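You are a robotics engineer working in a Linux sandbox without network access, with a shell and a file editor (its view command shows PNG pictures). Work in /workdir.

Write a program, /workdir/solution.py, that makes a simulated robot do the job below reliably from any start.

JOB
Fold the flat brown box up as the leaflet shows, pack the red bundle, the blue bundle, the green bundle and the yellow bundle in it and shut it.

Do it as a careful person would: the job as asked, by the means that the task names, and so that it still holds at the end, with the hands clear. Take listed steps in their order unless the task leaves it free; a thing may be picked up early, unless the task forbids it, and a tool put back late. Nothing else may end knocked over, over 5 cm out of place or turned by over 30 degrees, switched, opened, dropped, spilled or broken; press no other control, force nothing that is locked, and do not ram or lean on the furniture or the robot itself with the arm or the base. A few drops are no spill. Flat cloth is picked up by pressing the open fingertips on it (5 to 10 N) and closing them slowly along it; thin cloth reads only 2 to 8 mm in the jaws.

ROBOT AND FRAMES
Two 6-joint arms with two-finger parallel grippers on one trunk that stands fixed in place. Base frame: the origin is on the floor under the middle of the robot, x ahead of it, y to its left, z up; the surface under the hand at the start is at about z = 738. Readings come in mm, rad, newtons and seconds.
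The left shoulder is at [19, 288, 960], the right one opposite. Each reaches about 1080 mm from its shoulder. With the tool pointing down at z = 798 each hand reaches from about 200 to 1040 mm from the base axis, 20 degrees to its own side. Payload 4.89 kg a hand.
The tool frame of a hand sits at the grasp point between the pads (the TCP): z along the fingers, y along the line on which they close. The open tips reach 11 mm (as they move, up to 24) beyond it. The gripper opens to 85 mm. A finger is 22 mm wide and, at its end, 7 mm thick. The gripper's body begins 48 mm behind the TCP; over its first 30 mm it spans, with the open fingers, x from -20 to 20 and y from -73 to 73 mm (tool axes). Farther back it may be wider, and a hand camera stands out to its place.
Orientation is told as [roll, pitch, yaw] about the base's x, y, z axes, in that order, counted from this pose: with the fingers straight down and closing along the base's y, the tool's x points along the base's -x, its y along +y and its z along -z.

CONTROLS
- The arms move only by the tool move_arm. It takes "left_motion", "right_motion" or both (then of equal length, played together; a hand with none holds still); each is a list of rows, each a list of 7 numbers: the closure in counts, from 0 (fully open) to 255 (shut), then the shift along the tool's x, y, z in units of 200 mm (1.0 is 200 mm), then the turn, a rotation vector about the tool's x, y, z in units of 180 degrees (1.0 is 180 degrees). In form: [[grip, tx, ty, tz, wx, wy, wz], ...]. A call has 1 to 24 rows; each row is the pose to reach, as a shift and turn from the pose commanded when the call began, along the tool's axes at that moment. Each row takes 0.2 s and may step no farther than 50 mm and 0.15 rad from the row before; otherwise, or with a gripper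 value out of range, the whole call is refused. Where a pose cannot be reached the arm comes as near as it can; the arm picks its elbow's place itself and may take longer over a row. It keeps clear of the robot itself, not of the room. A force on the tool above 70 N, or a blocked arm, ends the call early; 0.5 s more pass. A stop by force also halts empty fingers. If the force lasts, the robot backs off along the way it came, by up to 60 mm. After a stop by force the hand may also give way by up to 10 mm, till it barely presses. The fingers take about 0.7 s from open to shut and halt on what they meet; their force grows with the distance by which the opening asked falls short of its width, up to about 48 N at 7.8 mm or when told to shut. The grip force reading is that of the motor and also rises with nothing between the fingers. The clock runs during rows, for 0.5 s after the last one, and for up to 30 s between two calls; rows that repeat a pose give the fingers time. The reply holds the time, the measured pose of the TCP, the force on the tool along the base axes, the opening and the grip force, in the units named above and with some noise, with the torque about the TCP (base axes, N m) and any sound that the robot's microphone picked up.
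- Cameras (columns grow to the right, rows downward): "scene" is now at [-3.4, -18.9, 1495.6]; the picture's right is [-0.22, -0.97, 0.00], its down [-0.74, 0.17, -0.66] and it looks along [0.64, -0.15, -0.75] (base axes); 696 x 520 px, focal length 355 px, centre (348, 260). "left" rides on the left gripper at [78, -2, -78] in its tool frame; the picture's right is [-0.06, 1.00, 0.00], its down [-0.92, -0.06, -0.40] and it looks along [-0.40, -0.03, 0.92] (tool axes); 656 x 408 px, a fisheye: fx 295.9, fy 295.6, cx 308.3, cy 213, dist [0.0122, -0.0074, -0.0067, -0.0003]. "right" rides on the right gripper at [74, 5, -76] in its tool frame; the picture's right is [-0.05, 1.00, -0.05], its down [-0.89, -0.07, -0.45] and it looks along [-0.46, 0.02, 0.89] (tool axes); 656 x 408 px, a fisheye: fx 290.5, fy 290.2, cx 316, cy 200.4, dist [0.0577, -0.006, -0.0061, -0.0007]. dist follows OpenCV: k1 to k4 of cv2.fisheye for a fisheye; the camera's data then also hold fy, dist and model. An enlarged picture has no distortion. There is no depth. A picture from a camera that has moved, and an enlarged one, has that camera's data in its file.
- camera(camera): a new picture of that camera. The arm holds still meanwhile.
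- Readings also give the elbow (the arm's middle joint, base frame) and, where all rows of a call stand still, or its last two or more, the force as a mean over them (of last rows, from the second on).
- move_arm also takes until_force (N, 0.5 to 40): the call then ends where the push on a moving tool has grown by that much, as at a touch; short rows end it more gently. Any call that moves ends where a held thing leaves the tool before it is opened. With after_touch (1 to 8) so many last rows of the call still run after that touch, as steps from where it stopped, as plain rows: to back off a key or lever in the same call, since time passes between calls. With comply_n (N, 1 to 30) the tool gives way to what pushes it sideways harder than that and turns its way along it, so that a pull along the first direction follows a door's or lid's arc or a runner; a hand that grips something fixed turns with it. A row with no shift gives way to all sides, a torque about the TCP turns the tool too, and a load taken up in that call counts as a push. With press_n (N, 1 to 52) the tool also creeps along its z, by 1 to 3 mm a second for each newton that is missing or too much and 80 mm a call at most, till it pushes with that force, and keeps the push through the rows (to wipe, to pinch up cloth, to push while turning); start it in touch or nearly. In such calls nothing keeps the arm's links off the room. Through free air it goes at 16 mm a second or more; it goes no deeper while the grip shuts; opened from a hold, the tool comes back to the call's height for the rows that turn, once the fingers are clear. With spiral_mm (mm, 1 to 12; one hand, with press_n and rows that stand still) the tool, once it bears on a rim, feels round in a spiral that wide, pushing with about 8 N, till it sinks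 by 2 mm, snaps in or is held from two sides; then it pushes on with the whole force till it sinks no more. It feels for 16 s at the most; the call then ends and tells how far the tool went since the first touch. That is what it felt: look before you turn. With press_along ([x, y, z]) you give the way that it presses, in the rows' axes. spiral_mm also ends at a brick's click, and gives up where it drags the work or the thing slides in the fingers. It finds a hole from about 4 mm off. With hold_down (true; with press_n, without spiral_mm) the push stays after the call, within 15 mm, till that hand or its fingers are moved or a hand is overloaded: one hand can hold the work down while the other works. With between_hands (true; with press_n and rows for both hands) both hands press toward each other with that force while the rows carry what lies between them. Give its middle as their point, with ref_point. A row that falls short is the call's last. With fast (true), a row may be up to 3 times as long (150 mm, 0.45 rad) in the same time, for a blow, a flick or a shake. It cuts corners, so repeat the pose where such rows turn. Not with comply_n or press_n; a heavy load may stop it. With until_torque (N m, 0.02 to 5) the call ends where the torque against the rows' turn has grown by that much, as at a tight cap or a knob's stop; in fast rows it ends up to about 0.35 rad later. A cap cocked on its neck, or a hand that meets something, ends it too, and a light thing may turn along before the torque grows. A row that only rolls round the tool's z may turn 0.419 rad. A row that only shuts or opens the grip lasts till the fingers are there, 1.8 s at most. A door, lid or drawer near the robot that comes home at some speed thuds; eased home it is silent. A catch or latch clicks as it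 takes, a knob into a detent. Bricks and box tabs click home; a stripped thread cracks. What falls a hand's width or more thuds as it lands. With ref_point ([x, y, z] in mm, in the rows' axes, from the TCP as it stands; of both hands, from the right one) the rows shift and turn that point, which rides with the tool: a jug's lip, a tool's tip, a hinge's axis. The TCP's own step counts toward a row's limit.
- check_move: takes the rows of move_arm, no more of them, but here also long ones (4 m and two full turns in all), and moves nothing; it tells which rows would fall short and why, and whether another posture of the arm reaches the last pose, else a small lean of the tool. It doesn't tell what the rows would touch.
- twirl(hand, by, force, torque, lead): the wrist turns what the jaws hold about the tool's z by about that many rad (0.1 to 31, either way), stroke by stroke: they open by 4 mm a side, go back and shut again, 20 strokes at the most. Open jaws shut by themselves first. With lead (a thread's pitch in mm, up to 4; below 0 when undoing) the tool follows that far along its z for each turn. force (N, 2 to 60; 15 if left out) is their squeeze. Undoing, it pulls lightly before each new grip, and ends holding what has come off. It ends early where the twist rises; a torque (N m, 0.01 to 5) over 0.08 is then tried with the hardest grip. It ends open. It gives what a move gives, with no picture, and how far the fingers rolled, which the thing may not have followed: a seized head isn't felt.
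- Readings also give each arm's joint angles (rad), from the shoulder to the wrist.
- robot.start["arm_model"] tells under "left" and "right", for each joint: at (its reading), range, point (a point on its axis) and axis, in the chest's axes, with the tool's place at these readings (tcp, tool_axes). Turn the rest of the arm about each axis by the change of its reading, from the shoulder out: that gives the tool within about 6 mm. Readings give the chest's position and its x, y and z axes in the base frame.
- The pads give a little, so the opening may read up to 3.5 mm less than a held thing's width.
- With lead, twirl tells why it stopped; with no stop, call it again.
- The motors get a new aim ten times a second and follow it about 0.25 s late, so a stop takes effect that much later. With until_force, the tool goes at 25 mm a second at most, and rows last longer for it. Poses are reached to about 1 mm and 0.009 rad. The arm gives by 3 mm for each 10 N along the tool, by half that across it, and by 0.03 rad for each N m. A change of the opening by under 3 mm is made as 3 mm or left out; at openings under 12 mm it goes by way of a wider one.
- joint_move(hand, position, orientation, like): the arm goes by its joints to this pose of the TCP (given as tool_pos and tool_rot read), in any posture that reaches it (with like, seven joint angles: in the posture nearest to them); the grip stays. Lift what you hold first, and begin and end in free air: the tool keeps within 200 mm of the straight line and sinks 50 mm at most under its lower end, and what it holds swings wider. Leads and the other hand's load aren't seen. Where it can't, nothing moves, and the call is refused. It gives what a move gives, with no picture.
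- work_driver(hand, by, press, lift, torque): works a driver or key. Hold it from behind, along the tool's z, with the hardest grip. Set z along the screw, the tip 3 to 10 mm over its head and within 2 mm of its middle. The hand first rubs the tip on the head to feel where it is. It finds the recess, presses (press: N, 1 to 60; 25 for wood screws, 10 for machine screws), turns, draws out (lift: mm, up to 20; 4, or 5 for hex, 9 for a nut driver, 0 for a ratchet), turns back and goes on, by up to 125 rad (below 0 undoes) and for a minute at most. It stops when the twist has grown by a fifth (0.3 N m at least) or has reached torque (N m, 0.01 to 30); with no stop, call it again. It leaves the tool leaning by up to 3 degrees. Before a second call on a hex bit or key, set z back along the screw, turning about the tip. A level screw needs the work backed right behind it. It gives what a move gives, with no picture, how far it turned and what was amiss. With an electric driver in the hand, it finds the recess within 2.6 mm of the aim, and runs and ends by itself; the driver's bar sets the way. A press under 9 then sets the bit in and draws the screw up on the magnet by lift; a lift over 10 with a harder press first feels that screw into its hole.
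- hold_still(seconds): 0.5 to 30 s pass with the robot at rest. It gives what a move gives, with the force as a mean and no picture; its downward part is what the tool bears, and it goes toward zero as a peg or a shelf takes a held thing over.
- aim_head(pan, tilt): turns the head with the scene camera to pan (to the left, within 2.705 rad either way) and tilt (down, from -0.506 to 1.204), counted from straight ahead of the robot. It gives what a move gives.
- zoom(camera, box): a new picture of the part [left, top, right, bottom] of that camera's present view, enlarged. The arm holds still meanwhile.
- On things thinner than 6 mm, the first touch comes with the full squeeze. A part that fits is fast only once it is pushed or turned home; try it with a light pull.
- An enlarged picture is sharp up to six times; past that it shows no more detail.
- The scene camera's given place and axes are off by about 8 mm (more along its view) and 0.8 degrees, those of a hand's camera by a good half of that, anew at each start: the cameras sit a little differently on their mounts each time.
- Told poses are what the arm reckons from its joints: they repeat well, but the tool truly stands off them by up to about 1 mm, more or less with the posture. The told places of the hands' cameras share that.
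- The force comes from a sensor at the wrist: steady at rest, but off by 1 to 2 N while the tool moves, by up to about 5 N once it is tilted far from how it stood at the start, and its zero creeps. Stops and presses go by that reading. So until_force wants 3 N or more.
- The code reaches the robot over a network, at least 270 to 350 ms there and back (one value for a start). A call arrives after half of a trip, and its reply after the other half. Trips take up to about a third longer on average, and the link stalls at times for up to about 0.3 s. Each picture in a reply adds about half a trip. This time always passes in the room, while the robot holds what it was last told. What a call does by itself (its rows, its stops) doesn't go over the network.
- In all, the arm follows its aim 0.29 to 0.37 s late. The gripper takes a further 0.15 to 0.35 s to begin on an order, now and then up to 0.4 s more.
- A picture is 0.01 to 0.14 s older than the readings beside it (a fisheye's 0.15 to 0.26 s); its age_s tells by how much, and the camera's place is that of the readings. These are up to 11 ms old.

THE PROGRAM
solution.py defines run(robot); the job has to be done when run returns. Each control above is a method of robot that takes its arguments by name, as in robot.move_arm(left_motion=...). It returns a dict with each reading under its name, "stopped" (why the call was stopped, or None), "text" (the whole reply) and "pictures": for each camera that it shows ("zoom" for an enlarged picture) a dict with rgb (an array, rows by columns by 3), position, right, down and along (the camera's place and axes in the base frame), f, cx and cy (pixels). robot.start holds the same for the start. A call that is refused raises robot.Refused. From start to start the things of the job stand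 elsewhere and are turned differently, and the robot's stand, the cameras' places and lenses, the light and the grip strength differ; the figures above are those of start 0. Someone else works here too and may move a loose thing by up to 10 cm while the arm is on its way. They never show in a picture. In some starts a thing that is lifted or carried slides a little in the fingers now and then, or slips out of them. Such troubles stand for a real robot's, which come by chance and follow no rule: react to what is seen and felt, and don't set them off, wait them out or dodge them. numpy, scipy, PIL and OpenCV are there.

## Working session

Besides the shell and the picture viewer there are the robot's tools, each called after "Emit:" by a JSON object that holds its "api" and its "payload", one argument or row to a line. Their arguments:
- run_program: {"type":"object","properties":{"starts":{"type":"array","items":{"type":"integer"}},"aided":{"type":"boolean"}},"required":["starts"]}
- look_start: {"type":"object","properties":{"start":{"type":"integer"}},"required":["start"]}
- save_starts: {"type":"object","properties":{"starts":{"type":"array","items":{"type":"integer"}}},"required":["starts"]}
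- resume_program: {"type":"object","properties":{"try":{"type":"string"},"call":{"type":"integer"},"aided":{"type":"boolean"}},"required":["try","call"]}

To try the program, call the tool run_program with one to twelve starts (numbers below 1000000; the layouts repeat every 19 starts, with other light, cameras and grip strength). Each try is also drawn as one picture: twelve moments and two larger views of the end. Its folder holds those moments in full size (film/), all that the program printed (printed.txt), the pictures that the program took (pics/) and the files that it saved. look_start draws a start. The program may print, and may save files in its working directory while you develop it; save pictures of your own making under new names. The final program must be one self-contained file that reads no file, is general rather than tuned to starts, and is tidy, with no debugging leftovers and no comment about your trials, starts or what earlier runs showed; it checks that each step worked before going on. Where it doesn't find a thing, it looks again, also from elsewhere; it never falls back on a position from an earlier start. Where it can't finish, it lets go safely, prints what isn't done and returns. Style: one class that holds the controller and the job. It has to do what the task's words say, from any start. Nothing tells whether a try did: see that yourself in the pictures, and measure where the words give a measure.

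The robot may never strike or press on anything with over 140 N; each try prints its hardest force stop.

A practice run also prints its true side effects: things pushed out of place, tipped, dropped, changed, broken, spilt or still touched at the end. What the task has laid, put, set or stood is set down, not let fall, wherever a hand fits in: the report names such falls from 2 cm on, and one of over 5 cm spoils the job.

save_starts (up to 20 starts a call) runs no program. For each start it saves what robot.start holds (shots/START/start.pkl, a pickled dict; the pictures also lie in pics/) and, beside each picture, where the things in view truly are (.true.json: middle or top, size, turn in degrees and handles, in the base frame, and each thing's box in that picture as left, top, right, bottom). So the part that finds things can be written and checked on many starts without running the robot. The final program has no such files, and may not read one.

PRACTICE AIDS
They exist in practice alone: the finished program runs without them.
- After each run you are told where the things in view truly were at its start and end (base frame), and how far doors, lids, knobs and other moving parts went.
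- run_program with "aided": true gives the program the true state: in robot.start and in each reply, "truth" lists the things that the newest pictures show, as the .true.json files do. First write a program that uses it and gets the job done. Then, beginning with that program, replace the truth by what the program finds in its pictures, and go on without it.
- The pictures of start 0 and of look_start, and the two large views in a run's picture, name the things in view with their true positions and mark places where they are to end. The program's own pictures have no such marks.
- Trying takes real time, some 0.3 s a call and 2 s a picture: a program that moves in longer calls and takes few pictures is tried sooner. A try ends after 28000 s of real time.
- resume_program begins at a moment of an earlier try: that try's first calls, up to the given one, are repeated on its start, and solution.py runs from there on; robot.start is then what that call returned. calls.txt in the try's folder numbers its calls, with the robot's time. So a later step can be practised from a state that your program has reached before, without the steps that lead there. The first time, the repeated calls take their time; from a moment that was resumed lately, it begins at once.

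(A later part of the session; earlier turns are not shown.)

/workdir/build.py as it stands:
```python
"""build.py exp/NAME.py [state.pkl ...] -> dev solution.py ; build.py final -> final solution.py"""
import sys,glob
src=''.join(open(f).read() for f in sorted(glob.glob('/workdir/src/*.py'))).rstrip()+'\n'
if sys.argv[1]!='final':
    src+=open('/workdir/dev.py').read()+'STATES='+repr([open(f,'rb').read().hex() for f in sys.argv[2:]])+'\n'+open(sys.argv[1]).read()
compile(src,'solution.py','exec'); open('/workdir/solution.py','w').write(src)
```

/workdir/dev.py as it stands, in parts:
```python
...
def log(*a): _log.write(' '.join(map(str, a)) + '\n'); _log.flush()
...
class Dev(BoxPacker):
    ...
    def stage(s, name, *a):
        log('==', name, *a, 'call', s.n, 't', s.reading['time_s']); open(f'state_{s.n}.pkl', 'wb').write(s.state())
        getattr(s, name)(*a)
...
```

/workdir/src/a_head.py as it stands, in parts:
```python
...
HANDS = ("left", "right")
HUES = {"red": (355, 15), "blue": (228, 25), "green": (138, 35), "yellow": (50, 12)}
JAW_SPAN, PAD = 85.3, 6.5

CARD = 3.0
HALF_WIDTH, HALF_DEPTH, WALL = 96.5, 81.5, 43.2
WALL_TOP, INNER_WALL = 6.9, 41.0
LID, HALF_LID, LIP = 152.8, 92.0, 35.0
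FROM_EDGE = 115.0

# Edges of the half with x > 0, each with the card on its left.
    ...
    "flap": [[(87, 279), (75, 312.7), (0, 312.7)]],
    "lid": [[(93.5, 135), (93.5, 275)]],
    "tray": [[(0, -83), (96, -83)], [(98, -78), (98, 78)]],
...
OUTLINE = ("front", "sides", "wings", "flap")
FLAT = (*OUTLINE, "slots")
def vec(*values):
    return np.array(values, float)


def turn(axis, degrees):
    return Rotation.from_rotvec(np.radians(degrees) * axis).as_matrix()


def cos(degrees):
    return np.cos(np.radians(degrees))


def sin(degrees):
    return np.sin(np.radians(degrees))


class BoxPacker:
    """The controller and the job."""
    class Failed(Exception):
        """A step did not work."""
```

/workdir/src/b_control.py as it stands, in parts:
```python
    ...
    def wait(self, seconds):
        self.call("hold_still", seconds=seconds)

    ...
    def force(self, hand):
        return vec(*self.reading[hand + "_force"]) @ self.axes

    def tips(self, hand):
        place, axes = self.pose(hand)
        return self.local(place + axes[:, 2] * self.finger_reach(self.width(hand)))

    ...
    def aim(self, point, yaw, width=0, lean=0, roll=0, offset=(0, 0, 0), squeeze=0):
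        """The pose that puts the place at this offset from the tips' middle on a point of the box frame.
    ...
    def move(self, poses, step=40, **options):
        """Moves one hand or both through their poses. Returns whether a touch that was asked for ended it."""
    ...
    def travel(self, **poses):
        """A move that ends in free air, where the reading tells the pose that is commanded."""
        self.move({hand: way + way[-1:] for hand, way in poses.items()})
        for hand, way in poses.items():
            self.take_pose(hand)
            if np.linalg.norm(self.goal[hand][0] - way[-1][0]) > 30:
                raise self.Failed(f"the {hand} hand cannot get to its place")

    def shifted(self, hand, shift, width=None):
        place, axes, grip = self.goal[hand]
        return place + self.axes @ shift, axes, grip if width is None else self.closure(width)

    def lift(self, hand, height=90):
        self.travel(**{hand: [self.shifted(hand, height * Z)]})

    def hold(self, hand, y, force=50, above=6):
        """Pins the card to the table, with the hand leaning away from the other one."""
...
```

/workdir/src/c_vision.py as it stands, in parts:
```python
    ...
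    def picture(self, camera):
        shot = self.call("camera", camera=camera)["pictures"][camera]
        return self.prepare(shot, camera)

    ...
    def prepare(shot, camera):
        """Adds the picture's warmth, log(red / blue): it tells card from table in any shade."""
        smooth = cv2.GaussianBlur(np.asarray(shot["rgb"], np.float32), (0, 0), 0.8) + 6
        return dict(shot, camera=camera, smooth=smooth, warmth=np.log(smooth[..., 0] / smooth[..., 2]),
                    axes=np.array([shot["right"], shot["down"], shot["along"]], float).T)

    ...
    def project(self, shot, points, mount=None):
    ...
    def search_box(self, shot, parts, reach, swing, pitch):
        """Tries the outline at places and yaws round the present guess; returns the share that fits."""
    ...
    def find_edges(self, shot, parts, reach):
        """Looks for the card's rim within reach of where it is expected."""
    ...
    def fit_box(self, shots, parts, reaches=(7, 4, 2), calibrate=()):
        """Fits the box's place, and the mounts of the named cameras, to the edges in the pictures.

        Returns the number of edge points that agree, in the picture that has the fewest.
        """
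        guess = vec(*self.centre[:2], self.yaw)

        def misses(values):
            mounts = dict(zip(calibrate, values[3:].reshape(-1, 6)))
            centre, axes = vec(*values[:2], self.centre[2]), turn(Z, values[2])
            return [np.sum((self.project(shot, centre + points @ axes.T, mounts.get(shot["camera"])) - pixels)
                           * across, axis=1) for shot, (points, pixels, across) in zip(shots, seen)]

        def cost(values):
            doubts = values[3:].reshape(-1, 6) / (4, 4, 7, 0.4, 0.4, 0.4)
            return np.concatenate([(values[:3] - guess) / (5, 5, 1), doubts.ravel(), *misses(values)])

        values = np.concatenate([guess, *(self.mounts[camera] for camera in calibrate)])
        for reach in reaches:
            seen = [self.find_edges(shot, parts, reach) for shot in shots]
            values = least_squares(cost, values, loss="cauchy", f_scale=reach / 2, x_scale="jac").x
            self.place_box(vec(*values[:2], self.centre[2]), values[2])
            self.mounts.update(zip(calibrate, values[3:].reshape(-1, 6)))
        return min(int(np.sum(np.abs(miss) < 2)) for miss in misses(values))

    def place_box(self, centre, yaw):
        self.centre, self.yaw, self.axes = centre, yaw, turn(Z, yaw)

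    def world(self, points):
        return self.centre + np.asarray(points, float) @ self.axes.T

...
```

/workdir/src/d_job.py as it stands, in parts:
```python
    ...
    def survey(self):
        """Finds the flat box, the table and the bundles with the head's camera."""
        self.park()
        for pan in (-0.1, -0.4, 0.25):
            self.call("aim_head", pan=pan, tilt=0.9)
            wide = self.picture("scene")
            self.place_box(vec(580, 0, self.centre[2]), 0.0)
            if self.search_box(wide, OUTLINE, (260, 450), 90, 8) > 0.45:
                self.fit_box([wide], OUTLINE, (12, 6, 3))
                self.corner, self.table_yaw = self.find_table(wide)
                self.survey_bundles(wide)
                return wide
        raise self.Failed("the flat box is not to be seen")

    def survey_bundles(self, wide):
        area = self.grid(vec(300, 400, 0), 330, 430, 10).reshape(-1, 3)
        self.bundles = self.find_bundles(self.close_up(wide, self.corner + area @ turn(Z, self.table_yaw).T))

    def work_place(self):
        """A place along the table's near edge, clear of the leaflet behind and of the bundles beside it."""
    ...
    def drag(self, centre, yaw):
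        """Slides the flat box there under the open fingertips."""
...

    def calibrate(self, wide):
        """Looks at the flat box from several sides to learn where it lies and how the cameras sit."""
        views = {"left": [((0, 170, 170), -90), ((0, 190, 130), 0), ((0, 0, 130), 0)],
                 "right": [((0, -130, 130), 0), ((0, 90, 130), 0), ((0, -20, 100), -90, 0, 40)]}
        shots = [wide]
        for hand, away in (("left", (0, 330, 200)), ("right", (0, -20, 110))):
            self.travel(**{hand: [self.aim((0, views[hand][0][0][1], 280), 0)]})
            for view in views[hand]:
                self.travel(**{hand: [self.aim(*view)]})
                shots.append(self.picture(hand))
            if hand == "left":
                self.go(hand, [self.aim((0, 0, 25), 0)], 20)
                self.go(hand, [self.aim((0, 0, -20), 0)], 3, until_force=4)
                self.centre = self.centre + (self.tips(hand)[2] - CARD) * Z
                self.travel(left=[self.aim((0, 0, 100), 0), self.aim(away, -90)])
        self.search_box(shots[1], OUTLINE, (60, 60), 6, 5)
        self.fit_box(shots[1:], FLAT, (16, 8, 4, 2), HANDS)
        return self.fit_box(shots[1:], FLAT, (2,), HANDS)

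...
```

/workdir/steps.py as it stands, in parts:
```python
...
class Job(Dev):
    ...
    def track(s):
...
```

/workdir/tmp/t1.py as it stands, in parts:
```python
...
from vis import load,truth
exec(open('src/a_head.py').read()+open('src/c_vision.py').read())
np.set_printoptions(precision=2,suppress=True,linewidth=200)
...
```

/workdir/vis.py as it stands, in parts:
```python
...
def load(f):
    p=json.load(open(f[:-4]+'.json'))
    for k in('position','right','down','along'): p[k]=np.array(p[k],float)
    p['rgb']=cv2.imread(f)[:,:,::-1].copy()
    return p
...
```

```bash
cd /workdir && cat runs/046_start15/log.txt; grep -h -v '^ [0-9]' runs/046_start{2,8}/log.txt; grep '>>' runs/046*/log.txt
```

```text
== lay_ready call 0 t 0.0
 1 l(-110,329,400)F(1,-0,0)w85 r(-110,-290,401)F(-0,-0,-0)w85  box(29.0,-35.0,-3.0)+43.0  
  search 0.75  box(-13.2,7.8,-3.0)+1.0
  fit ['s'] 259  box(-8.4,4.6,-3.0)+0.1
  place (-44,42,0) -43.4 base (577,-32,738) -0.5 ['red', 'blue', 'green', 'yellow']
 5 l(1,61,30)F(1,1,0)w80  box(-8.7,5.0,-3.0)+0.2  
 6 l(0,60,-1)F(0,1,1)w80  box(-8.9,4.0,-3.0)+0.3 touch 
 7 l(1,59,-1)F(1,2,10)w82  box(-8.8,3.6,-3.0)+0.1  
 8 l(1,61,-2)F(-0,-0,10)w82  box(-4.3,3.5,-3.0)+4.2  
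 9 l(-1,60,69)F(-0,-0,-1)w80  box(-5.3,3.9,-3.0)+4.0 >>stopped in row 3 (left hand): the held thing left the tool; the commanded pose is now the  
 10 l(1,60,87)F(-1,0,-0)w80  box(-5.3,3.9,-3.0)+4.0  
 11 l(-91,362,404)F(-0,0,-0)w85 r(-85,-259,404)F(0,-0,0)w85  box(-5.5,4.1,0.7)+3.9  
  search 0.73  box(-16.3,-3.2,0.7)+0.4
  fit ['s'] 244  box(-13.2,-2.4,0.7)+0.3
  place (-13,1,0) -4.1 base (572,-25,734) -1.0 ['red', 'blue', 'green', 'yellow']
 15 l(1,61,29)F(0,1,0)w80  box(-13.1,-2.5,0.7)+0.4  
 16 l(0,60,3)F(-0,0,2)w80  box(-13.4,-3.4,0.7)+0.5 touch 
 17 l(1,60,3)F(-1,0,9)w81  box(-12.9,-3.5,0.7)+0.4  
 18 l(1,60,3)F(1,0,10)w82  box(-12.0,-3.8,0.7)+1.0  
 19 l(-0,60,73)F(-1,0,-0)w79  box(-13.3,-3.2,0.7)+0.8 >>stopped in row 3 (left hand): the held thing left the tool; the commanded pose is now the  
 20 l(1,60,92)F(-0,0,-1)w79  box(-13.3,-3.2,0.7)+0.8  
 21 l(-90,353,404)F(-0,0,-1)w85 r(-77,-267,405)F(-0,0,0)w85  box(-13.3,-3.3,0.8)+0.8  
  search 0.70  box(-13.4,-3.8,0.8)-0.2
  fit ['s'] 239  box(-12.6,-3.4,0.8)+0.5
  place (7,0,0) 0.2 base (578,-25,734) -0.5 ['red', 'blue', 'green', 'yellow']
 25 l(0,170,280)F(-1,1,-0)w0  box(-12.6,-3.3,0.8)+0.5  
 26 l(1,170,171)F(-0,0,0)w0  box(-12.6,-3.3,0.8)+0.5  
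 28 l(-0,190,130)F(-1,-0,-0)w0  box(-12.6,-3.3,0.8)+0.5  
 30 l(-1,-0,129)F(0,1,-0)w0  box(-12.6,-3.2,0.8)+0.4  
 32 l(-0,1,25)F(-1,0,-0)w0  box(-12.6,-3.2,0.8)+0.4  
 33 l(-0,0,3)F(-0,0,0)w0  box(-12.6,-3.6,0.8)+0.5 touch 
 34 l(-1,330,200)F(-1,-0,-0)w0  box(-12.5,-3.3,0.4)+0.4  
 35 r(-0,-130,280)F(-0,-1,0)w0  box(-12.6,-3.5,0.4)+0.4  
 36 r(-0,-130,130)F(-1,0,1)w0  box(-12.5,-3.6,0.4)+0.4  
 38 r(-1,90,129)F(0,-1,0)w0  box(-12.5,-3.5,0.4)+0.4  
 40 r(-0,-20,100)F(-1,-1,2)w0  box(-12.6,-3.6,0.4)+0.5  
  search 0.55  box(2.4,-3.4,0.4)+0.5
  fit ['l', 'l', 'l', 'r', 'r', 'r'] 139  box(0.2,0.9,0.4)+0.1
  fit ['l', 'l', 'l', 'r', 'r', 'r'] 139  box(0.2,0.9,0.4)+0.1
{'left': '(-3.5,5.2,2.3,-0.1,0.4,-0.4)', 'right': '(5.0,-0.3,-2.3,-0.1,-0.3,0.1)', 'scene': '(0.0,0.0,0.0,0.0,0.0,0.0)'}
END call 41 t 93.8 {}
== lay_ready call 0 t 0.0
  search 0.99  box(7.8,11.9,-8.0)-1.0
  fit ['s'] 349  box(10.1,10.0,-8.0)+0.4
  place (-141,1,0) -0.6 base (398,-34,738) -8.0 ['red', 'blue', 'green', 'yellow']
  search 0.75  box(2.0,6.3,0.1)+0.7
  fit ['s'] 253  box(5.8,8.5,0.1)-0.1
  place (-5,-0,0) 0.2 base (403,-33,730) -8.0 ['red', 'blue', 'green', 'yellow']
  search 0.54  box(6.9,3.2,-0.2)+0.2
  fit ['l', 'l', 'l', 'r', 'r', 'r'] 130  box(0.6,-0.2,-0.2)-0.0
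  fit ['l', 'l', 'l', 'r', 'r', 'r'] 131  box(0.6,-0.3,-0.2)-0.0
{'left': '(1.2,0.9,-8.5,0.0,0.2,0.2)', 'right': '(4.8,-1.1,1.7,-0.0,-0.1,-0.4)', 'scene': '(0.0,0.0,0.0,0.0,0.0,0.0)'}
END call 31 t 71.9 {}
== lay_ready call 0 t 0.0
  search 0.98  box(-7.5,-5.0,10.0)+1.5
  fit ['s'] 345  box(-7.7,-5.0,10.0)+0.5
  place (-53,57,0) -4.0 base (467,5,738) 0.0 ['red', 'blue', 'green', 'yellow']
  search 0.72  box(1.9,-2.2,0.3)+2.2
  fit ['s'] 245  box(0.7,-4.6,0.3)+0.5
  place (-5,7,0) -1.7 base (464,1,748) 0.0 ['red', 'blue', 'green', 'yellow']
  search 0.50  box(0.5,0.4,0.0)+0.7
  fit ['l', 'l', 'l', 'r', 'r', 'r'] 127  box(0.1,0.7,0.0)+0.1
  fit ['l', 'l', 'l', 'r', 'r', 'r'] 127  box(0.1,0.7,0.0)+0.0
{'left': '(0.9,3.2,-4.3,-0.3,-0.0,-0.3)', 'right': '(4.5,-5.6,5.3,-0.1,0.7,-0.8)', 'scene': '(0.0,0.0,0.0,0.0,0.0,0.0)'}
END call 31 t 70.0 {}
runs/046_start15/log.txt: 9 l(-1,60,69)F(-0,-0,-1)w80  box(-5.3,3.9,-3.0)+4.0 >>stopped in row 3 (left hand): the held thing left the tool; the commanded pose is now the  
runs/046_start15/log.txt: 19 l(-0,60,73)F(-1,0,-0)w79  box(-13.3,-3.2,0.7)+0.8 >>stopped in row 3 (left hand): the held thing left the tool; the commanded pose is now the  
runs/046_start2/log.txt: 9 l(-0,59,65)F(0,0,-0)w79  box(16.1,10.0,-8.0)-0.1 >>stopped in row 3 (left hand): the held thing left the tool; the commanded pose is now the  
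runs/046_start8/log.txt: 8 l(29,30,13)F(-0,0,4)w78  red(-23,-272,24) box(25.5,-36.3,10.0)+3.0 >>stopped in row 7 (left hand): the held thing left the tool; the commanded pose is now the  
```

```bash
cd /workdir && python3 - <<'E'
s=open('src/d_job.py').read()
a=s.index('    def calibrate')
s=s[:a]+'''    def calibrate(self):
        """Looks at the flat box from several sides to learn where it lies and how the hand cameras sit."""
        def views(hand, *spots):
            for spot in spots:
                self.travel(**{hand: [self.aim(*spot)]})
                yield self.picture(hand)

        self.go("left", [self.aim((0, 170, 280), 0)])
        shots = list(views("left", ((0, 170, 170), -90), ((0, 190, 130), 0), ((0, 0, 130), 0)))
        self.go("left", [self.aim((0, 0, 28), 0)], 20)
        self.go("left", [self.aim((0, 0, -20), 0)], 3, until_force=4)
        self.centre = seen = self.centre + (self.tips("left")[2] - CARD) * Z
        self.travel(left=[self.aim((0, 0, 100), 0), self.aim((0, 330, 220), -90)])
        self.go("right", [self.aim((0, -130, 280), 0)])
        shots += views("right", ((0, -130, 130), 0), ((0, 90, 130), 0), ((0, -20, 100), -90, 40, 40))
        self.search_box(shots[0], OUTLINE, (60, 60), 6, 5)
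        agreed = self.fit_box(shots, FLAT, (12, 6, 3, 2), HANDS)
        self.corner = self.corner + self.centre - seen
        return min(agreed) > 60

    def lay_ready(self):
        for attempt in range(7):
            self.mounts.update({hand: np.zeros(6) for hand in HANDS})
            self.survey()
            place = self.work_place()
            slack = 1 + attempt / 4
            if np.linalg.norm(place - self.centre) > 7 * slack or abs(self.table_yaw - self.yaw) > 2 * slack:
                self.drag(place, self.table_yaw)
            elif self.calibrate():
                return
        raise self.Failed("the flat box does not come to lie where it can be folded")

'''
s=s.replace("                self.survey_bundles(wide)\n                return wide\n","                self.survey_bundles(wide)\n                return\n")
open('src/d_job.py','w').write(s)
s=open('src/c_vision.py').read()
s=s.replace("return min(int(np.sum(np.abs(miss) < 2)) for miss in misses(values))","return [int(np.sum(np.abs(miss) < 2)) for miss in misses(values)]")
s=s.replace("Returns the number of edge points that agree, in the picture that has the fewest.","Returns for each picture how many edge points agree.")
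s=s.replace('''    def place_box''','''    def track(self, parts, hands=HANDS):
        """Follows the small shifts of the box while it is worked on."""
        return sum(self.fit_box([self.picture(hand) for hand in hands], parts))

    def place_box''')
open('src/c_vision.py','w').write(s)
E
cat > src/e_fold.py <<'E'
    # ------------------------------------------------------------------ folding

    def pry(self, hand, hinge, out, length, yaw, push, fade=0.0, dwell=0):
        """Breaks a crease: the backs of the shut fingers press on the panel's edge and carry it up."""
        def at(reach, height):
            return self.aim(hinge + reach * out + height * Z, yaw, offset=-PAD * out)

        self.travel(**{hand: [at(length + 6, 70), at(length + 6, 7)]})
        idle = self.force(hand)
        depth = push / STIFFNESS
        self.go(hand, [at(length + 4, 0), at(length, -0.5)] + [at(length - depth, -1)] * 3, 4)
        depth += np.clip((push - (self.force(hand) - idle) @ out) / STIFFNESS, -3, 4)
        arc = [at(length * cos(a) - depth * (1 - fade * a / 45), (length - 3) * sin(a) - 1) for a in (0, 0, 11, 22, 34, 45)]
        self.go(hand, arc, 9)
        if dwell:
            self.wait(dwell)
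        self.go(hand, [at(length * cos(45) - 1, length * sin(45) + 1), at(length + 8, length * sin(45) - 3)], 7)

    def fold_over(self, hinge, out, length, top, push, parts):
        """Lifts a panel along y with the left hand and bends it past upright, so that it springs back to it."""
        self.pry("left", hinge, out, length, -90, push)
        self.track(parts)
        width = length + 13

        def at(angle, radius, rise=0):
            up = radius * sin(angle) + CARD / 2 * (1 - cos(angle)) + rise
            point = hinge + out * (radius * cos(angle) + CARD / 2 * sin(angle)) + up * Z
            return self.aim(point, -90, width, roll=4 * out[0], offset=out * width / 2)

        self.go("left", [at(0, length + 7, 40)] * 3 + [at(0, length + 7, 2.3)], 20)
        way = [at(a, length - 1, -length / 5) for a in range(15, 90, 15)]
        way += [at(a, length - 8) for a in (*range(90, top, 15), top, top)]
        self.go("left", way, 8)
        self.wait(7)
        way = [at(a, length - 8) for a in range(top - 20, 90, -20)]
        self.go("left", way + [at(75, length - 3, -6), at(65, length, -8)], 14)

    def fold_sides(self):
        self.hold("right", -5)
        for side in (1, -1):
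            self.go("left", [self.aim((100 * side, 100, 90), -90)])
            self.track(FLAT)
            self.fold_over(vec(HALF_WIDTH * side, 35, 0), side * X, WALL, 159, 20, FLAT)
            self.go("left", [self.shifted("left", 45 * Z), self.aim((90 * side, 100, 90), -90)])

    def fold_ear(self, hand, side, end):
        """Sweeps an ear inward round the end of its side wall, with the fingers astride that wall."""
        def at(x, y, z=22, width=42):
            return self.aim((side * (x + width / 2), end * y, z), -90, width)

        self.travel(**{hand: [at(100, 115, 80, 0), at(150, 130, 70, 0), at(150, 130, 20, 0)]})
        self.go(hand, [at(140, 116, 20, 0), at(128, 115, 20, 0), at(100, 114, 20), at(80, 108), at(73, 96), at(73, 88)], 10)
        self.go(hand, [at(73, 66), at(73, 60, width=28)] + [at(76, 48, width=24)] * 3, 10)
        self.go(hand, [at(68, 60, 24), at(65, 75, 35), at(65, 80, 70), at(60, 110, 80)], 12)

    def set_upright(self, side):
        def at(x, z):
            return self.aim((side * (x - 21), -50, z), -90, 42)

        self.go("right", [at(116, 62), at(116, 30), at(100, 30), at(94, 30), at(94, 30), at(110, 30), at(110, 70)], 15)
        self.go("right", [self.aim((80 * side, -110, 80), -90, 42)])

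    def fold_ears(self):
        self.track(("front", "slots", "wings", "flap"))
        for side in (-1, 1):
            self.fold_ear("left", side, 1)
        self.lift("right")
        self.travel(left=[self.aim((40, 130, 130), -90, 40), self.aim((20, 130, 130), 0, 40),
                          self.aim((0, 100, 130), 90, 40, -40)],
                    right=[self.aim((0, -170, 120), -90)])
        self.hold("left", 25)
        self.track(("front", "slots"))
        for side in (-1, 1):
            self.fold_ear("right", side, -1)
            self.set_upright(side)

    def fold_front(self):
        """Raises the front wall, rolls the inner wall over the ears and presses its tabs into the slots."""
        def way(angle):
            return vec(0, -cos(angle), sin(angle))

        def on_front(angle, radius):
            return vec(0, -HALF_DEPTH, CARD / 2) + radius * way(angle) + CARD / 2 * way(angle - 90)

        def on_inner(angle, bend, radius):
            return (vec(0, -HALF_DEPTH, CARD / 2) + WALL * way(angle) + WALL_TOP * way(angle + bend - min(30, bend / 2))
                    + (radius - WALL_TOP) * way(angle + bend) + CARD / 2 * way(angle + bend - 90))

        def lower(point, lean, width=64):
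            return self.aim(point, 0, width, lean, offset=-width / 2 * Y)

        def upper(point, lean):
            return self.aim(point, 0, 34, lean, offset=(17 + PAD) * Y)

        go = partial(self.go, "right")
        self.travel(right=[self.aim((80, -130, 80), -90), self.aim((0, -180, 80), 0)])
        self.track(("front", "slots"))
        self.pry("right", -(HALF_DEPTH + WALL) * Y, -Y, WALL_TOP + INNER_WALL, 0, 15, 0.43, 3)
        self.travel(right=[lower((0, -215, 45), 10), lower((0, -190, 20), 30)])
        self.track(("slots", "wall"))
        go([lower((0, -182, 8), 30), lower((0, -175, 5.5), 30), lower((0, -168, 6), 30),
            lower(on_inner(0, 35, 38), 30), lower(on_inner(12, 45, 26), 30), lower(on_front(35, 56), 30)], 6)
        go([lower(on_front(*spot), 30) for spot in ((50, 48), (65, 40), (78, 36), (88, 36))], 6)
        self.wait(3)
        go([lower(on_front(60, 38), 30), lower(on_front(30, 45), 35), lower((0, -170, 28), 35),
            lower((0, -232, 45), 35), lower((0, -215, 30), 35, 34), lower((0, -205, 27), 35, 34)], 15)
        go([upper(on_inner(40, 20, 36), 35), upper(on_inner(60, 35, 36), 35), upper(on_inner(85, 45, 34), 35),
            upper(on_inner(88, 65, 32), 30)], 8)
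        go([upper(on_inner(88, 90, 34), 20)], 5)
        go([lower((0, -85, 30), 5, 34)], 5)
        go([lower((0, -84, 22), 0, 30), lower((0, -84, 16), 0, 26)], 3)
        go([lower((0, -83.5, 14), 0, 22)] * 3, 3)
        go([lower((0, -83.5, 16), 0, 16)] * 3, 3)
        go([self.aim((0, FRONT, 17), 0)] * 4, 5)
        go([self.aim((0, FRONT, 8), 0)] * 2, 3)
        go([self.aim((0, FRONT, 14), 0, 30)] * 4 + [self.aim((0, FRONT, 70), 0, 30)], 25)
        self.travel(right=[self.aim((0, FRONT, 70), 0)] * 3 + [self.aim((0, FRONT, 54), 0)])
        go([self.aim((0, FRONT, 37), 0)] * 2, 3)
        go([self.aim((0, FRONT, 70), 0)])

    def fold_back(self):
        """Creases the back wall and the lid's flap. The right hand tips the box so that the left can take the flap."""
        front_foot, back_foot = vec(0, -HALF_DEPTH - CARD / 2, 0), vec(0, HALF_DEPTH, CARD / 2)

        def tipped(point, tilt):
            return front_foot + turn(X, tilt) @ (point - front_foot)

        def at_wall(tilt, width=0, height=22):
            return self.aim(tipped(vec(0, FRONT, height), tilt), 0, width, tilt)

        def at_flap(tilt, back, flap, width=0, radius=11):
            crease = back_foot + turn(X, back) @ ((WALL + LID) * Y)
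            point = tipped(crease + turn(X, back + flap) @ (radius * Y), tilt)
            return self.aim(point, 0, width, tilt + back + flap - 90)

        self.lift("left")
        self.travel(left=[self.aim((0, 200, 200), 90, 40, -40), at_flap(30, 0, 0, 60, 90)], right=[at_wall(0, 30, 70)])
        self.go("right", [at_wall(0, 30)] * 2 + [at_wall(0)] * 4, 15)
        self.go("right", [at_wall(tilt) for tilt in range(3, 31, 3)])
        self.go("left", [at_flap(30, 0, 0, 60, 13)] * 2 + [at_flap(30, 0, 0)] * 5, 15)
        back = np.arange(0, 91, 4.5)
        tilts = np.maximum(30 - back / 2, 0)
        self.move({"left": [at_flap(*angles, 0) for angles in zip(tilts, back)], "right": list(map(at_wall, tilts))})
        self.go("left", [at_flap(0, 90 * (1 - share), FLAP_BEND * share) for share in np.linspace(0, 1, 22)])
        self.wait(6)
        self.go("left", [at_flap(0, 0, flap) for flap in range(90, 59, -6)] + [at_flap(0, 0, 60, 16, 14)] * 4
                + [at_flap(0, 0, 60, 16, 80)], 15)
        self.go("right", [at_wall(0, 40)] * 4 + [at_wall(0, 40, 130)], 20)

    def fold_wings(self):
        self.travel(left=[self.aim((60, 300, 150), 0), self.aim((120, 280, 130), -90)],
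                    right=[self.aim((0, -60, 140), -90, 40), self.aim((0, 0, 140), -90, 40, 40)])
        self.hold("right", 168, above=40)
        for side in (1, -1):
            self.go("left", [self.aim((100 * side, 250, 90), -90)])
            self.track(("wings",))
            self.fold_over(vec(HALF_LID * side, 220, 0), side * X, LIP, 175, 17, ("wings",))
            self.go("left", [self.aim((86 * side, 220, 24), -90, 48, roll=4 * side, offset=-24 * side * X)] * 2, 8)
            self.go("left", [self.aim((92 * side, 220, z), -90, 48) for z in (24, 90)], 15)

    def raise_lid(self):
        """Lifts the lid by a wing and bends the back wall upright, so that it stays half raised."""
        foot = vec(0, HALF_DEPTH, CARD / 2)

        def at(angle, width, above=0):
            point = foot + turn(X, angle) @ (vec(1.5 - HALF_LID, 225, 16 + above) - foot)
            return self.aim(point, 90, width, angle - 50, 3)

        self.travel(left=[self.aim((-60, 290, 130), -90, 30), self.aim((-40, 300, 140), 0, 30),
                          self.aim((-40, 300, 130), 90, 30, -25), at(0, 30, 60), at(0, 30)])
        self.go("left", [at(0, 0)] * 4)
        self.lift("right", 120)
        self.hold("right", 15, 25, above=30)
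        self.go("left", [at(angle, 0) for angle in range(6, 91, 6)])
        self.wait(4)
        self.go("left", [at(angle, 0) for angle in range(84, 53, -6)] + [at(54, 30)] * 4 + [at(54, 30, 50)])
        self.travel(left=[self.aim((-60, 170, 260), 90, 30), self.aim((0, 300, 260), 90, 40, -40)])
        self.lift("right", 120)

E
python3 - <<'E'
s=open('/workdir/src/a_head.py').read()
s=s.replace('FROM_EDGE = 115.0\n','FRONT = -78.0\nFLAP_BEND = 98\nFROM_EDGE = 115.0\n').replace('JAW_SPAN, PAD = 85.3, 6.5\n','JAW_SPAN, PAD = 85.3, 6.5\nSTIFFNESS = 2.2\n')
s=s.replace('''    "lid": [[''','''    "wall": [[(98, -122), (98, -86)]],
    "lid": [[''')
open('/workdir/src/a_head.py','w').write(s)
E
cat > exp/m2.py <<'E'
def main(s):
    for n in ('lay_ready','fold_sides','fold_ears','fold_front','fold_back','fold_wings','raise_lid'): s.stage(n)
E
python3 build.py exp/m2.py
```

```text
(no output)
```

Emit:
{"api": "run_program", "payload": {
  "starts": [2,17],
  "aided": true
}}

```text
start 2: the program ran to its end; ended at 455 s after 179 calls; force stops 0; side effects: none; picture: runs/047_start2/film.png
truly, at the start (base frame, mm): flat brown box middle [549.0, -45.0, 732.0], turned -7.0 degrees; red bundle middle [520.0, -274.0, 744.0], turned -94.0 degrees; flat brown box inside top [549.0, -43.0, 733.0], turned -7.0 degrees; blue bundle middle [361.0, -310.0, 744.0], turned -75.0 degrees; green bundle middle [495.0, -478.0, 744.0], turned 2.0 degrees; yellow bundle middle [461.0, -381.0, 744.0], turned -100.0 degrees; flat brown box back wall middle [562.0, 57.0, 732.0], turned to -0.0 degrees (shut 90.0, open 0.0); flat brown box right side middle [666.0, -60.0, 732.0], turned to 0.0 degrees (shut 90.0, open 0.0); flat brown box front wall middle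 [536.0, -148.0, 732.0], turned to -0.0 degrees (shut 90.0, open 0.0); flat brown box left side middle [432.0, -30.0, 732.0], turned to 0.0 degrees (shut 90.0, open 0.0); flat brown box right back ear middle [679.0, 41.0, 732.0], turned to 0.0 degrees (shut 90.0, open 0.0); flat brown box wall top middle [533.0, -172.0, 732.0], turned to -0.0 degrees (shut 90.0, open 0.0); flat brown box left back ear middle [445.0, 72.0, 732.0], turned to 0.0 degrees (shut 90.0, open 0.0); flat brown box right front ear middle [653.0, -165.0, 732.0], turned to -0.0 degrees (shut 90.0, open 0.0); flat brown box inner wall middle [530.0, -196.0, 732.0], turned to 0.0 degrees (shut 90.0, open 0.0); flat brown box left front ear middle [419.0, -135.0, 732.0], turned to -0.0 degrees (shut 90.0, open 0.0)
truly, at the end (base frame, mm): flat brown box middle [416.0, -52.0, 732.0], turned -9.0 degrees; red bundle middle [520.0, -274.0, 744.0], turned -94.0 degrees; flat brown box inside top [416.0, -50.0, 733.0], turned -9.0 degrees; blue bundle middle [361.0, -310.0, 744.0], turned -75.0 degrees; green bundle middle [495.0, -478.0, 744.0], turned 2.0 degrees; yellow bundle middle [461.0, -381.0, 744.0], turned -100.0 degrees; flat brown box left side middle [318.0, -36.0, 753.0], turned to 83.5 degrees (shut 90.0, open 0.0); flat brown box left back ear middle [354.0, 41.0, 756.0], turned to 80.8 degrees (shut 90.0, open 0.0); flat brown box right back ear middle [503.0, 17.0, 756.0], turned to 81.3 degrees (shut 90.0, open 0.0); flat brown box left front ear middle [331.0, -121.0, 756.0], turned to 81.8 degrees (shut 90.0, open 0.0); flat brown box right side middle [514.0, -67.0, 753.0], turned to 82.2 degrees (shut 90.0, open 0.0); flat brown box inner wall middle [398.0, -165.0, 768.0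], turned to 5.0 degrees (shut 90.0, open 0.0); flat brown box back wall middle [432.0, 50.0, 732.0], turned to -0.0 degrees (shut 90.0, open 0.0); flat brown box right front ear middle [475.0, -144.0, 757.0], turned to 81.3 degrees (shut 90.0, open 0.0); flat brown box front wall middle [399.0, -153.0, 736.0], turned to 12.4 degrees (shut 90.0, open 0.0); flat brown box wall top middle [396.0, -173.0, 745.0], turned to 91.5 degrees (shut 90.0, open 0.0)
truly, parts that move: flat brown box back wall turns from 90 (shut) to 0 (open) degrees: -0 at the start, -0.1 to -0 on the way, -0 at the end; flat brown box right side turns from 90 (shut) to 0 (open) degrees: 0 at the start, 0 to 150.2 on the way, 82.2 at the end; flat brown box front wall turns from 90 (shut) to 0 (open) degrees: -0 at the start, -0 to 39 on the way, 12.4 at the end; flat brown box left side turns from 90 (shut) to 0 (open) degrees: 0 at the start, -0.1 to 153.5 on the way, 83.5 at the end; flat brown box right back ear turns from 90 (shut) to 0 (open) degrees: 0 at the start, -43.2 to 154.6 on the way, 81.3 at the end; flat brown box wall top turns from 90 (shut) to 0 (open) degrees: -0 at the start, -0 to 156.3 on the way, 91.5 at the end; flat brown box left back ear turns from 90 (shut) to 0 (open) degrees: 0 at the start, -55.6 to 153.4 on the way, 80.8 at the end; flat brown box right front ear turns from 90 (shut) to 0 (open) degrees: -0 at the start, -43.3 to 152.6 on the way, 81.3 at the end

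start 17: the program ran to its end; ended at 283 s after 116 calls; force stops 1, the hardest at 75 N; side effects: flat box is still touched; flat box inner is still touched; picture: runs/047_start17/film.png
truly, at the start (base frame, mm): flat brown box middle [668.0, 137.0, 745.0], turned 16.0 degrees; red bundle middle [610.0, -308.0, 756.0], turned 2.0 degrees; flat brown box inside top [667.0, 138.0, 747.0], turned 16.0 degrees; blue bundle middle [733.0, -236.0, 756.0], turned 5.0 degrees; green bundle middle [828.0, -293.0, 756.0], turned 90.0 degrees; yellow bundle middle [648.0, -87.0, 756.0], turned -54.0 degrees; flat brown box left side middle [554.0, 105.0, 745.0], turned to 0.0 degrees (shut 90.0, open 0.0); flat brown box left back ear middle [526.0, 203.0, 745.0], turned to 0.0 degrees (shut 90.0, open 0.0); flat brown box left front ear middle [583.0, 3.0, 745.0], turned to -0.0 degrees (shut 90.0, open 0.0); flat brown box back wall middle [640.0, 236.0, 745.0], turned to -0.0 degrees (shut 90.0, open 0.0); flat brown box front wall middle [696.0, 37.0, 745.0], turned to -0.0 degrees (shut 90.0, open 0.0); flat brown box left lid wing middle [508.0, 304.0, 745.0], turned to 0.0 degrees (shut 90.0, open 0.0); flat brown box wall top middle [702.0, 13.0, 745.0], turned to -0.0 degrees (shut 90.0, open 0.0); flat brown box inner wall middle [709.0, -10.0, 745.0], turned to 0.0 degrees (shut 90.0, open 0.0); flat brown box lid middle [613.0, 330.0, 745.0], turned to 0.0 degrees (shut 90.0, open 0.0); flat brown box right side middle [782.0, 169.0, 745.0], turned to 0.0 degrees (shut 90.0, open 0.0)
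truly, at the end (base frame, mm): flat brown box middle [582.0, 161.0, 745.0], turned 21.0 degrees; red bundle middle [610.0, -308.0, 756.0], turned 2.0 degrees; flat brown box inside top [581.0, 162.0, 747.0], turned 21.0 degrees; blue bundle middle [733.0, -236.0, 756.0], turned 5.0 degrees; green bundle middle [828.0, -293.0, 756.0], turned 90.0 degrees; yellow bundle middle [648.0, -87.0, 756.0], turned -54.0 degrees; flat brown box wall top middle [611.0, 84.0, 788.0], turned to 90.3 degrees (shut 90.0, open 0.0); flat brown box inner wall middle [602.0, 107.0, 789.0], turned to 3.9 degrees (shut 90.0, open 0.0); flat brown box front wall middle [611.0, 83.0, 767.0], turned to 85.2 degrees (shut 90.0, open 0.0); flat brown box back wall middle [545.0, 257.0, 745.0], turned to 0.1 degrees (shut 90.0, open 0.0); flat brown box right back ear middle [621.0, 263.0, 766.0], turned to 81.5 degrees (shut 90.0, open 0.0); flat brown box right side middle [672.0, 195.0, 767.0], turned to 90.4 degrees (shut 90.0, open 0.0); flat brown box left front ear middle [509.0, 21.0, 751.0], turned to 0.0 degrees (shut 90.0, open 0.0); flat brown box right front ear middle [674.0, 112.0, 766.0], turned to 89.3 degrees (shut 90.0, open 0.0); flat brown box left side middle [472.0, 119.0, 751.0], turned to 15.3 degrees (shut 90.0, open 0.0); flat brown box left back ear middle [436.0, 215.0, 751.0], turned to 0.0 degrees (shut 90.0, open 0.0)
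truly, parts that move: flat brown box left side turns from 90 (shut) to 0 (open) degrees: 0 at the start, 0 to 39.6 on the way, 15.3 at the end; flat brown box left back ear turns from 90 (shut) to 0 (open) degrees: 0 at the start, 0 to 0 on the way, 0 at the end; flat brown box left front ear turns from 90 (shut) to 0 (open) degrees: -0 at the start, -0 to -0 on the way, 0 at the end; flat brown box back wall turns from 90 (shut) to 0 (open) degrees: -0 at the start, -0 to 0.2 on the way, 0.1 at the end; flat brown box front wall turns from 90 (shut) to 0 (open) degrees: -0 at the start, -0 to 98.2 on the way, 85.2 at the end; flat brown box left lid wing turns from 90 (shut) to 0 (open) degrees: 0 at the start, 0 to 0 on the way, 0 at the end; flat brown box wall top turns from 90 (shut) to 0 (open) degrees: -0 at the start, -0 to 97.3 on the way, 90.3 at the end; flat brown box inner wall turns from 90 (shut) to 0 (open) degrees: 0 at the start, 0 to 15.9 on the way, 3.9 at the end
```

```bash
cd /workdir; cat > lg.sh <<'E'
#!/bin/bash
# lg.sh run start from to
cd /workdir; sed -n "/^== $3/,/^== $4/p" runs/$1_start$2/log.txt | sed 's/-0\([,)]\)/0\1/g; s/ *$//; s/>>stopped in row [0-9]* (.* hand): the held thing left.*/LEFT/' | awk '{b=""; for(i=1;i<=NF;i++) if($i~/^box\(/){split($i,a,/[(,)]/); if($1~/^[0-9]/ && (a[2]-x)^2+(a[3]-y)^2<1.3 && (a[5]-w)^2<0.3 && $i!~/t/) $i=""; else {x=a[2];y=a[3];w=a[5]}}; $1=$1; print}' | cut -c1-${5:-200}
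E
chmod +x lg.sh; ./lg.sh 047 2 fold_sides fold_back; ./lg.sh 047 17 fold_sides fold_ears
```

```text
== fold_sides call 31 t 71.2
32 r(0,-5,109)F(1,1,0)w40 
33 r(0,-5,15)F(1,0,1)w40 
34 r(0,-5,11)F(2,0,2)w40  touch
35 r(0,-5,10)F(-3,0,43)w41 
36 l(99,101,90)F(0,0,0)w0 
fit ['l', 'r'] [101, 88] box(-0.6,0.0,-0.2)-0.1
39 l(152,36,7)F(0,0,1)w0 
40 l(143,35,1)F(16,1,0)w0 
41 l(129,36,32)F(13,1,5)w0 fs=48 
42 l(154,35,27)F(0,0,0)w0 fs=20 
fit ['l', 'r'] [44, 33] box(5.1,0.7,-0.2)+1.2
45 l(119,35,4)F(0,1,0)w56 
46 l(42,35,24)F(11,0,10)w57 fs=145 fbe=-22 ffe=-22 
47 l(40,35,22)F(7,3,7)w57 fs=150 fbe=-43 ffe=-43 
48 l(88,35,34)F(0,0,0)w56 fs=88 fbe=-20 ffe=-20 
49 l(91,100,89)F(0,0,0)w0 
50 l(-99,100,89)F(0,1,0)w0 
fit ['l', 'r'] [67, 71] box(-1.4,-0.1,-0.2)-0.4
53 l(-151,35,7)F(0,0,0)w0 
54 l(-142,35,-1)F(-16,2,6)w0 box(0.8,0.0,-0.2)-0.8
55 l(-128,36,29)F(-16,3,8)w0 ns=44 box(2.9,-0.3,-0.2)-1.3
56 l(-154,35,27)F(0,1,0)w0 ns=18 
fit ['l', 'r'] [36, 68] box(-2.3,-0.6,-0.2)-0.7
59 l(-119,35,5)F(0,0,0)w56 
60 l(-40,35,22)F(-12,2,13)w58 ns=147 nbe=-28 nfe=-28 
61 l(-38,35,19)F(-7,1,6)w57 ns=154 nbe=-56 nfe=-56 
62 l(-88,36,34)F(0,0,0)w56 ns=90 nbe=-29 nfe=-29 
63 l(-89,100,90)F(0,0,0)w0 
== fold_ears call 63 t 148.0
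fit ['l', 'r'] [72, 32] box(-0.8,0.1,-0.2)-0.5
66 l(-150,130,20)F(0,1,0)w0 
67 l(-94,89,22)F(0,2,0)w42 nbe=96 
68 l(-88,48,22)F(0,1,0)w24 nbe=153 ns=88 
69 l(-81,111,80)F(0,0,0)w42 nbe=81 ns=82 
70 l(150,131,20)F(0,1,0)w0 
71 l(94,89,22)F(0,2,0)w42 fbe=94 fs=92 
72 l(88,49,22)F(-1,1,0)w24 fbe=155 fs=86 
73 l(81,110,80)F(0,0,0)w42 fbe=81 fs=80 
74 r(-5,-3,79)F(1,1,1)w40 box(-2.4,-0.6,-0.2)-0.3 LEFT
75 l(2,107,129)F(-1,2,0)w39 r(1,-170,121)F(0,1,0)w0 
76 l(-1,100,129)F(-2,2,1)w39 r(1,-170,121)F(1,1,0)w0 
77 l(-1,25,110)F(-2,2,0)w39 
78 l(1,25,15)F(-2,2,1)w39 
79 l(0,25,10)F(-2,2,1)w39  touch
80 l(1,25,9)F(-9,1,45)w40 
fit ['l', 'r'] [91, 98] box(0.8,-0.0,-0.2)-0.1
83 r(-151,-130,20)F(0,-1,0)w0 
84 r(-94,-89,22)F(-1,-2,1)w42 nfe=93 ns=92 
85 r(-88,-48,22)F(0,-1,0)w24 nfe=155 ns=88 
86 r(-81,-110,80)F(0,0,0)w42 nfe=82 ns=82 
87 r(-88,-50,70)F(0,-1,0)w42 ns=91 
88 r(-79,-109,80)F(-1,0,0)w42 
89 r(151,-129,20)F(0,0,1)w0 
90 r(94,-89,22)F(1,-1,0)w42 ffe=94 fs=91 
91 r(87,-49,22)F(1,-1,1)w24 ffe=153 fs=89 
92 r(81,-110,80)F(0,1,0)w42 ffe=81 fs=81 
93 r(89,-50,70)F(0,0,0)w42 fs=89 
94 r(80,-110,80)F(0,0,0)w42 
== fold_front call 94 t 226.5
95 r(0,-181,80)F(1,0,0)w0 
fit ['l', 'r'] [88, 53] box(-0.1,-0.6,-0.2)+0.0
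98 r(0,-185,7)F(0,0,0)w0 
99 r(1,-177,0)F(2,-15,7)w0 
100 r(1,-165,31)F(1,-12,4)w0 iw=16 top=24 
101 r(1,-164,31)F(2,-10,4)w0 top=27 
102 r(1,-187,31)F(0,1,0)w0 iw=3 top=10 
103 r(0,-162,36)F(1,0,0)w64 
fit ['l', 'r'] [36, 24] box(0.6,0.5,-0.2)-0.2
106 r(0,-103,50)F(0,-8,3)w65 iw=16 top=47 fw=12 
107 r(1,-62,56)F(-1,-13,10)w66 iw=10 top=110 fw=38 ffe=107 nfe=107 
108 r(1,-61,57)F(0,-12,10)w66 
109 r(0,-191,37)F(1,0,0)w35 iw=5 top=63 fw=14 ffe=81 nfe=82 
110 r(0,-78,53)F(0,-2,2)w35 iw=9 top=108 fw=21 
111 r(1,-73,45)F(2,-3,5)w35 top=117 ffe=89 nfe=88 
112 r(1,-69,33)F(2,-6,4)w35 fw=18 top=128 nfe=101 ffe=100 
113 r(0,-71,18)F(1,-2,6)w26 fw=13 top=150 nfe=117 ffe=116 fs=83 ns=84 
114 r(1,-72,16)F(0,-1,4)w22 top=153 
115 r(0,-75,17)F(1,2,2)w16 fw=11 
116 r(0,-78,18)F(1,1,2)w0 fw=8 nfe=110 ffe=110 
117 r(0,-77,11)F(-2,3,6)w0 iw=16 top=156 nfe=117 ffe=116 
118 r(0,-78,70)F(0,0,-1)w30 iw=5 top=92 fw=18 nfe=82 ffe=81 
119 r(0,-78,55)F(0,0,0)w0 
120 r(0,-78,37)F(-1,1,2)w0 
121 r(0,-78,69)F(0,0,0)w0 
== fold_back call 121 t 288.7
== fold_sides call 30 t 67.9
31 r(1,-5,110)F(1,-1,0)w40 
32 r(-1,-6,15)F(0,-1,0)w40 
33 r(0,-5,10)F(-1,-1,1)w40  touch
34 r(0,-5,9)F(-6,-3,37)w41 
35 l(100,101,90)F(0,0,1)w0 box(1.1,0.5,0.6)+0.0
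fit ['l', 'r'] [89, 76] box(-0.2,0.4,0.6)+0.1
38 l(152,36,7)F(1,0,2)w0 
39 l(143,36,0)F(15,1,1)w0 
40 l(127,37,32)F(13,3,7)w0 fs=48 box(-1.8,0.8,0.6)+0.4
41 l(154,34,28)F(0,-1,0)w0 fs=20 
fit ['l', 'r'] [23, 24] box(5.3,1.0,0.6)+1.2
44 l(119,34,4)F(0,0,0)w56 
45 l(42,34,23)F(9,0,11)w57 fs=146 fbe=-27 ffe=-27 
46 l(40,34,22)F(8,0,8)w57 fs=150 fbe=-42 ffe=-42 
47 l(89,34,34)F(0,-1,0)w56 fs=88 fbe=-20 ffe=-20 
48 l(90,99,90)F(0,-1,0)w0 
49 l(-100,100,89)F(0,-1,0)w0 
fit ['l', 'r'] [60, 31] box(5.0,-0.9,0.6)+1.5
52 l(-152,34,7)F(0,0,0)w0 
53 l(-139,35,-1)F(-6,1,1)w0 box(7.0,-1.4,0.6)+1.3
54 l(-125,35,27)F(-12,1,3)w0 ns=40 box(10.7,-2.1,0.6)+0.7
55 l(-154,35,27)F(1,-1,0)w0 ns=15 
fit ['l', 'r'] [23, 5] box(8.2,0.4,0.6)-0.1
58 l(-118,35,4)F(1,-1,1)w56 
59 l(-36,34,17)F(0,0,1)w56 
60 l(-36,34,17)F(0,0,1)w56 
61 l(-88,35,34)F(1,0,0)w56 
62 l(-89,100,90)F(0,-1,0)w0 
== fold_ears call 62 t 147.5
```

```bash
cd /workdir && cat runs/02[678]_start0/printed.txt | grep -A22 'edge.*fw' | cut -c1-150 | tail -24; cut -c1-130 runs/028_start0/printed.txt | head -8
```

```text
(no output)
```

```bash
cd /workdir && cat > off.py <<'E'
import sys,glob,pickle,time
exec(''.join(open(f).read() for f in sorted(glob.glob('/workdir/src/*.py'))))
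np.set_printoptions(precision=1,suppress=True,linewidth=200)
def restore(e):
    s=BoxPacker.__new__(BoxPacker); s.__dict__.update(pickle.loads(e['state'])); return s
def shots(run): return pickle.load(open(f'/workdir/runs/{run}/shots.pkl','rb'))
def prep(e): return BoxPacker.prepare(e['shot'],e['camera'])
def draw(s,sh,parts,k=0.7,tag=''):
    im=cv2.resize(np.asarray(sh['rgb'])[:,:,::-1],None,fx=k,fy=k,interpolation=cv2.INTER_AREA)
    if parts:
        P,px,ac=s.find_edges(sh,parts,7); e=s.project(sh,s.world(P)); r=np.sum((px-e)*ac,1)
        for a,b in zip(px,r): cv2.circle(im,tuple(((a+.5)*k).astype(int)),1,(0,0,255) if abs(b)>3 else (255,0,0),-1)
    cv2.putText(im,str(tag),(5,18),0,.6,(0,0,255),2)
    return im
def sheet(I,cols=4,out='/workdir/tmp/m.png'):
    h=max(i.shape[0] for i in I);w=max(i.shape[1] for i in I)
    I=[cv2.copyMakeBorder(i,0,h-i.shape[0],0,w-i.shape[1],0) for i in I]; I+=[I[0]*0]*(-len(I)%cols)
    cv2.imwrite(out,np.vstack([np.hstack(I[k:k+cols]) for k in range(0,len(I),cols)]))
E
python3 - <<'E'
from off import *
I=[]
for e in shots('047_start2'):
    if e['n'] in (43,44,57,58,64,65,81,82,96,97,104,105):
        s=restore(e); s.place_box(*e['true']); I.append(draw(s,prep(e),("front","slots","wings","flap"),tag=e['n']))
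sheet(I)
E
```

```text
(no output)
```

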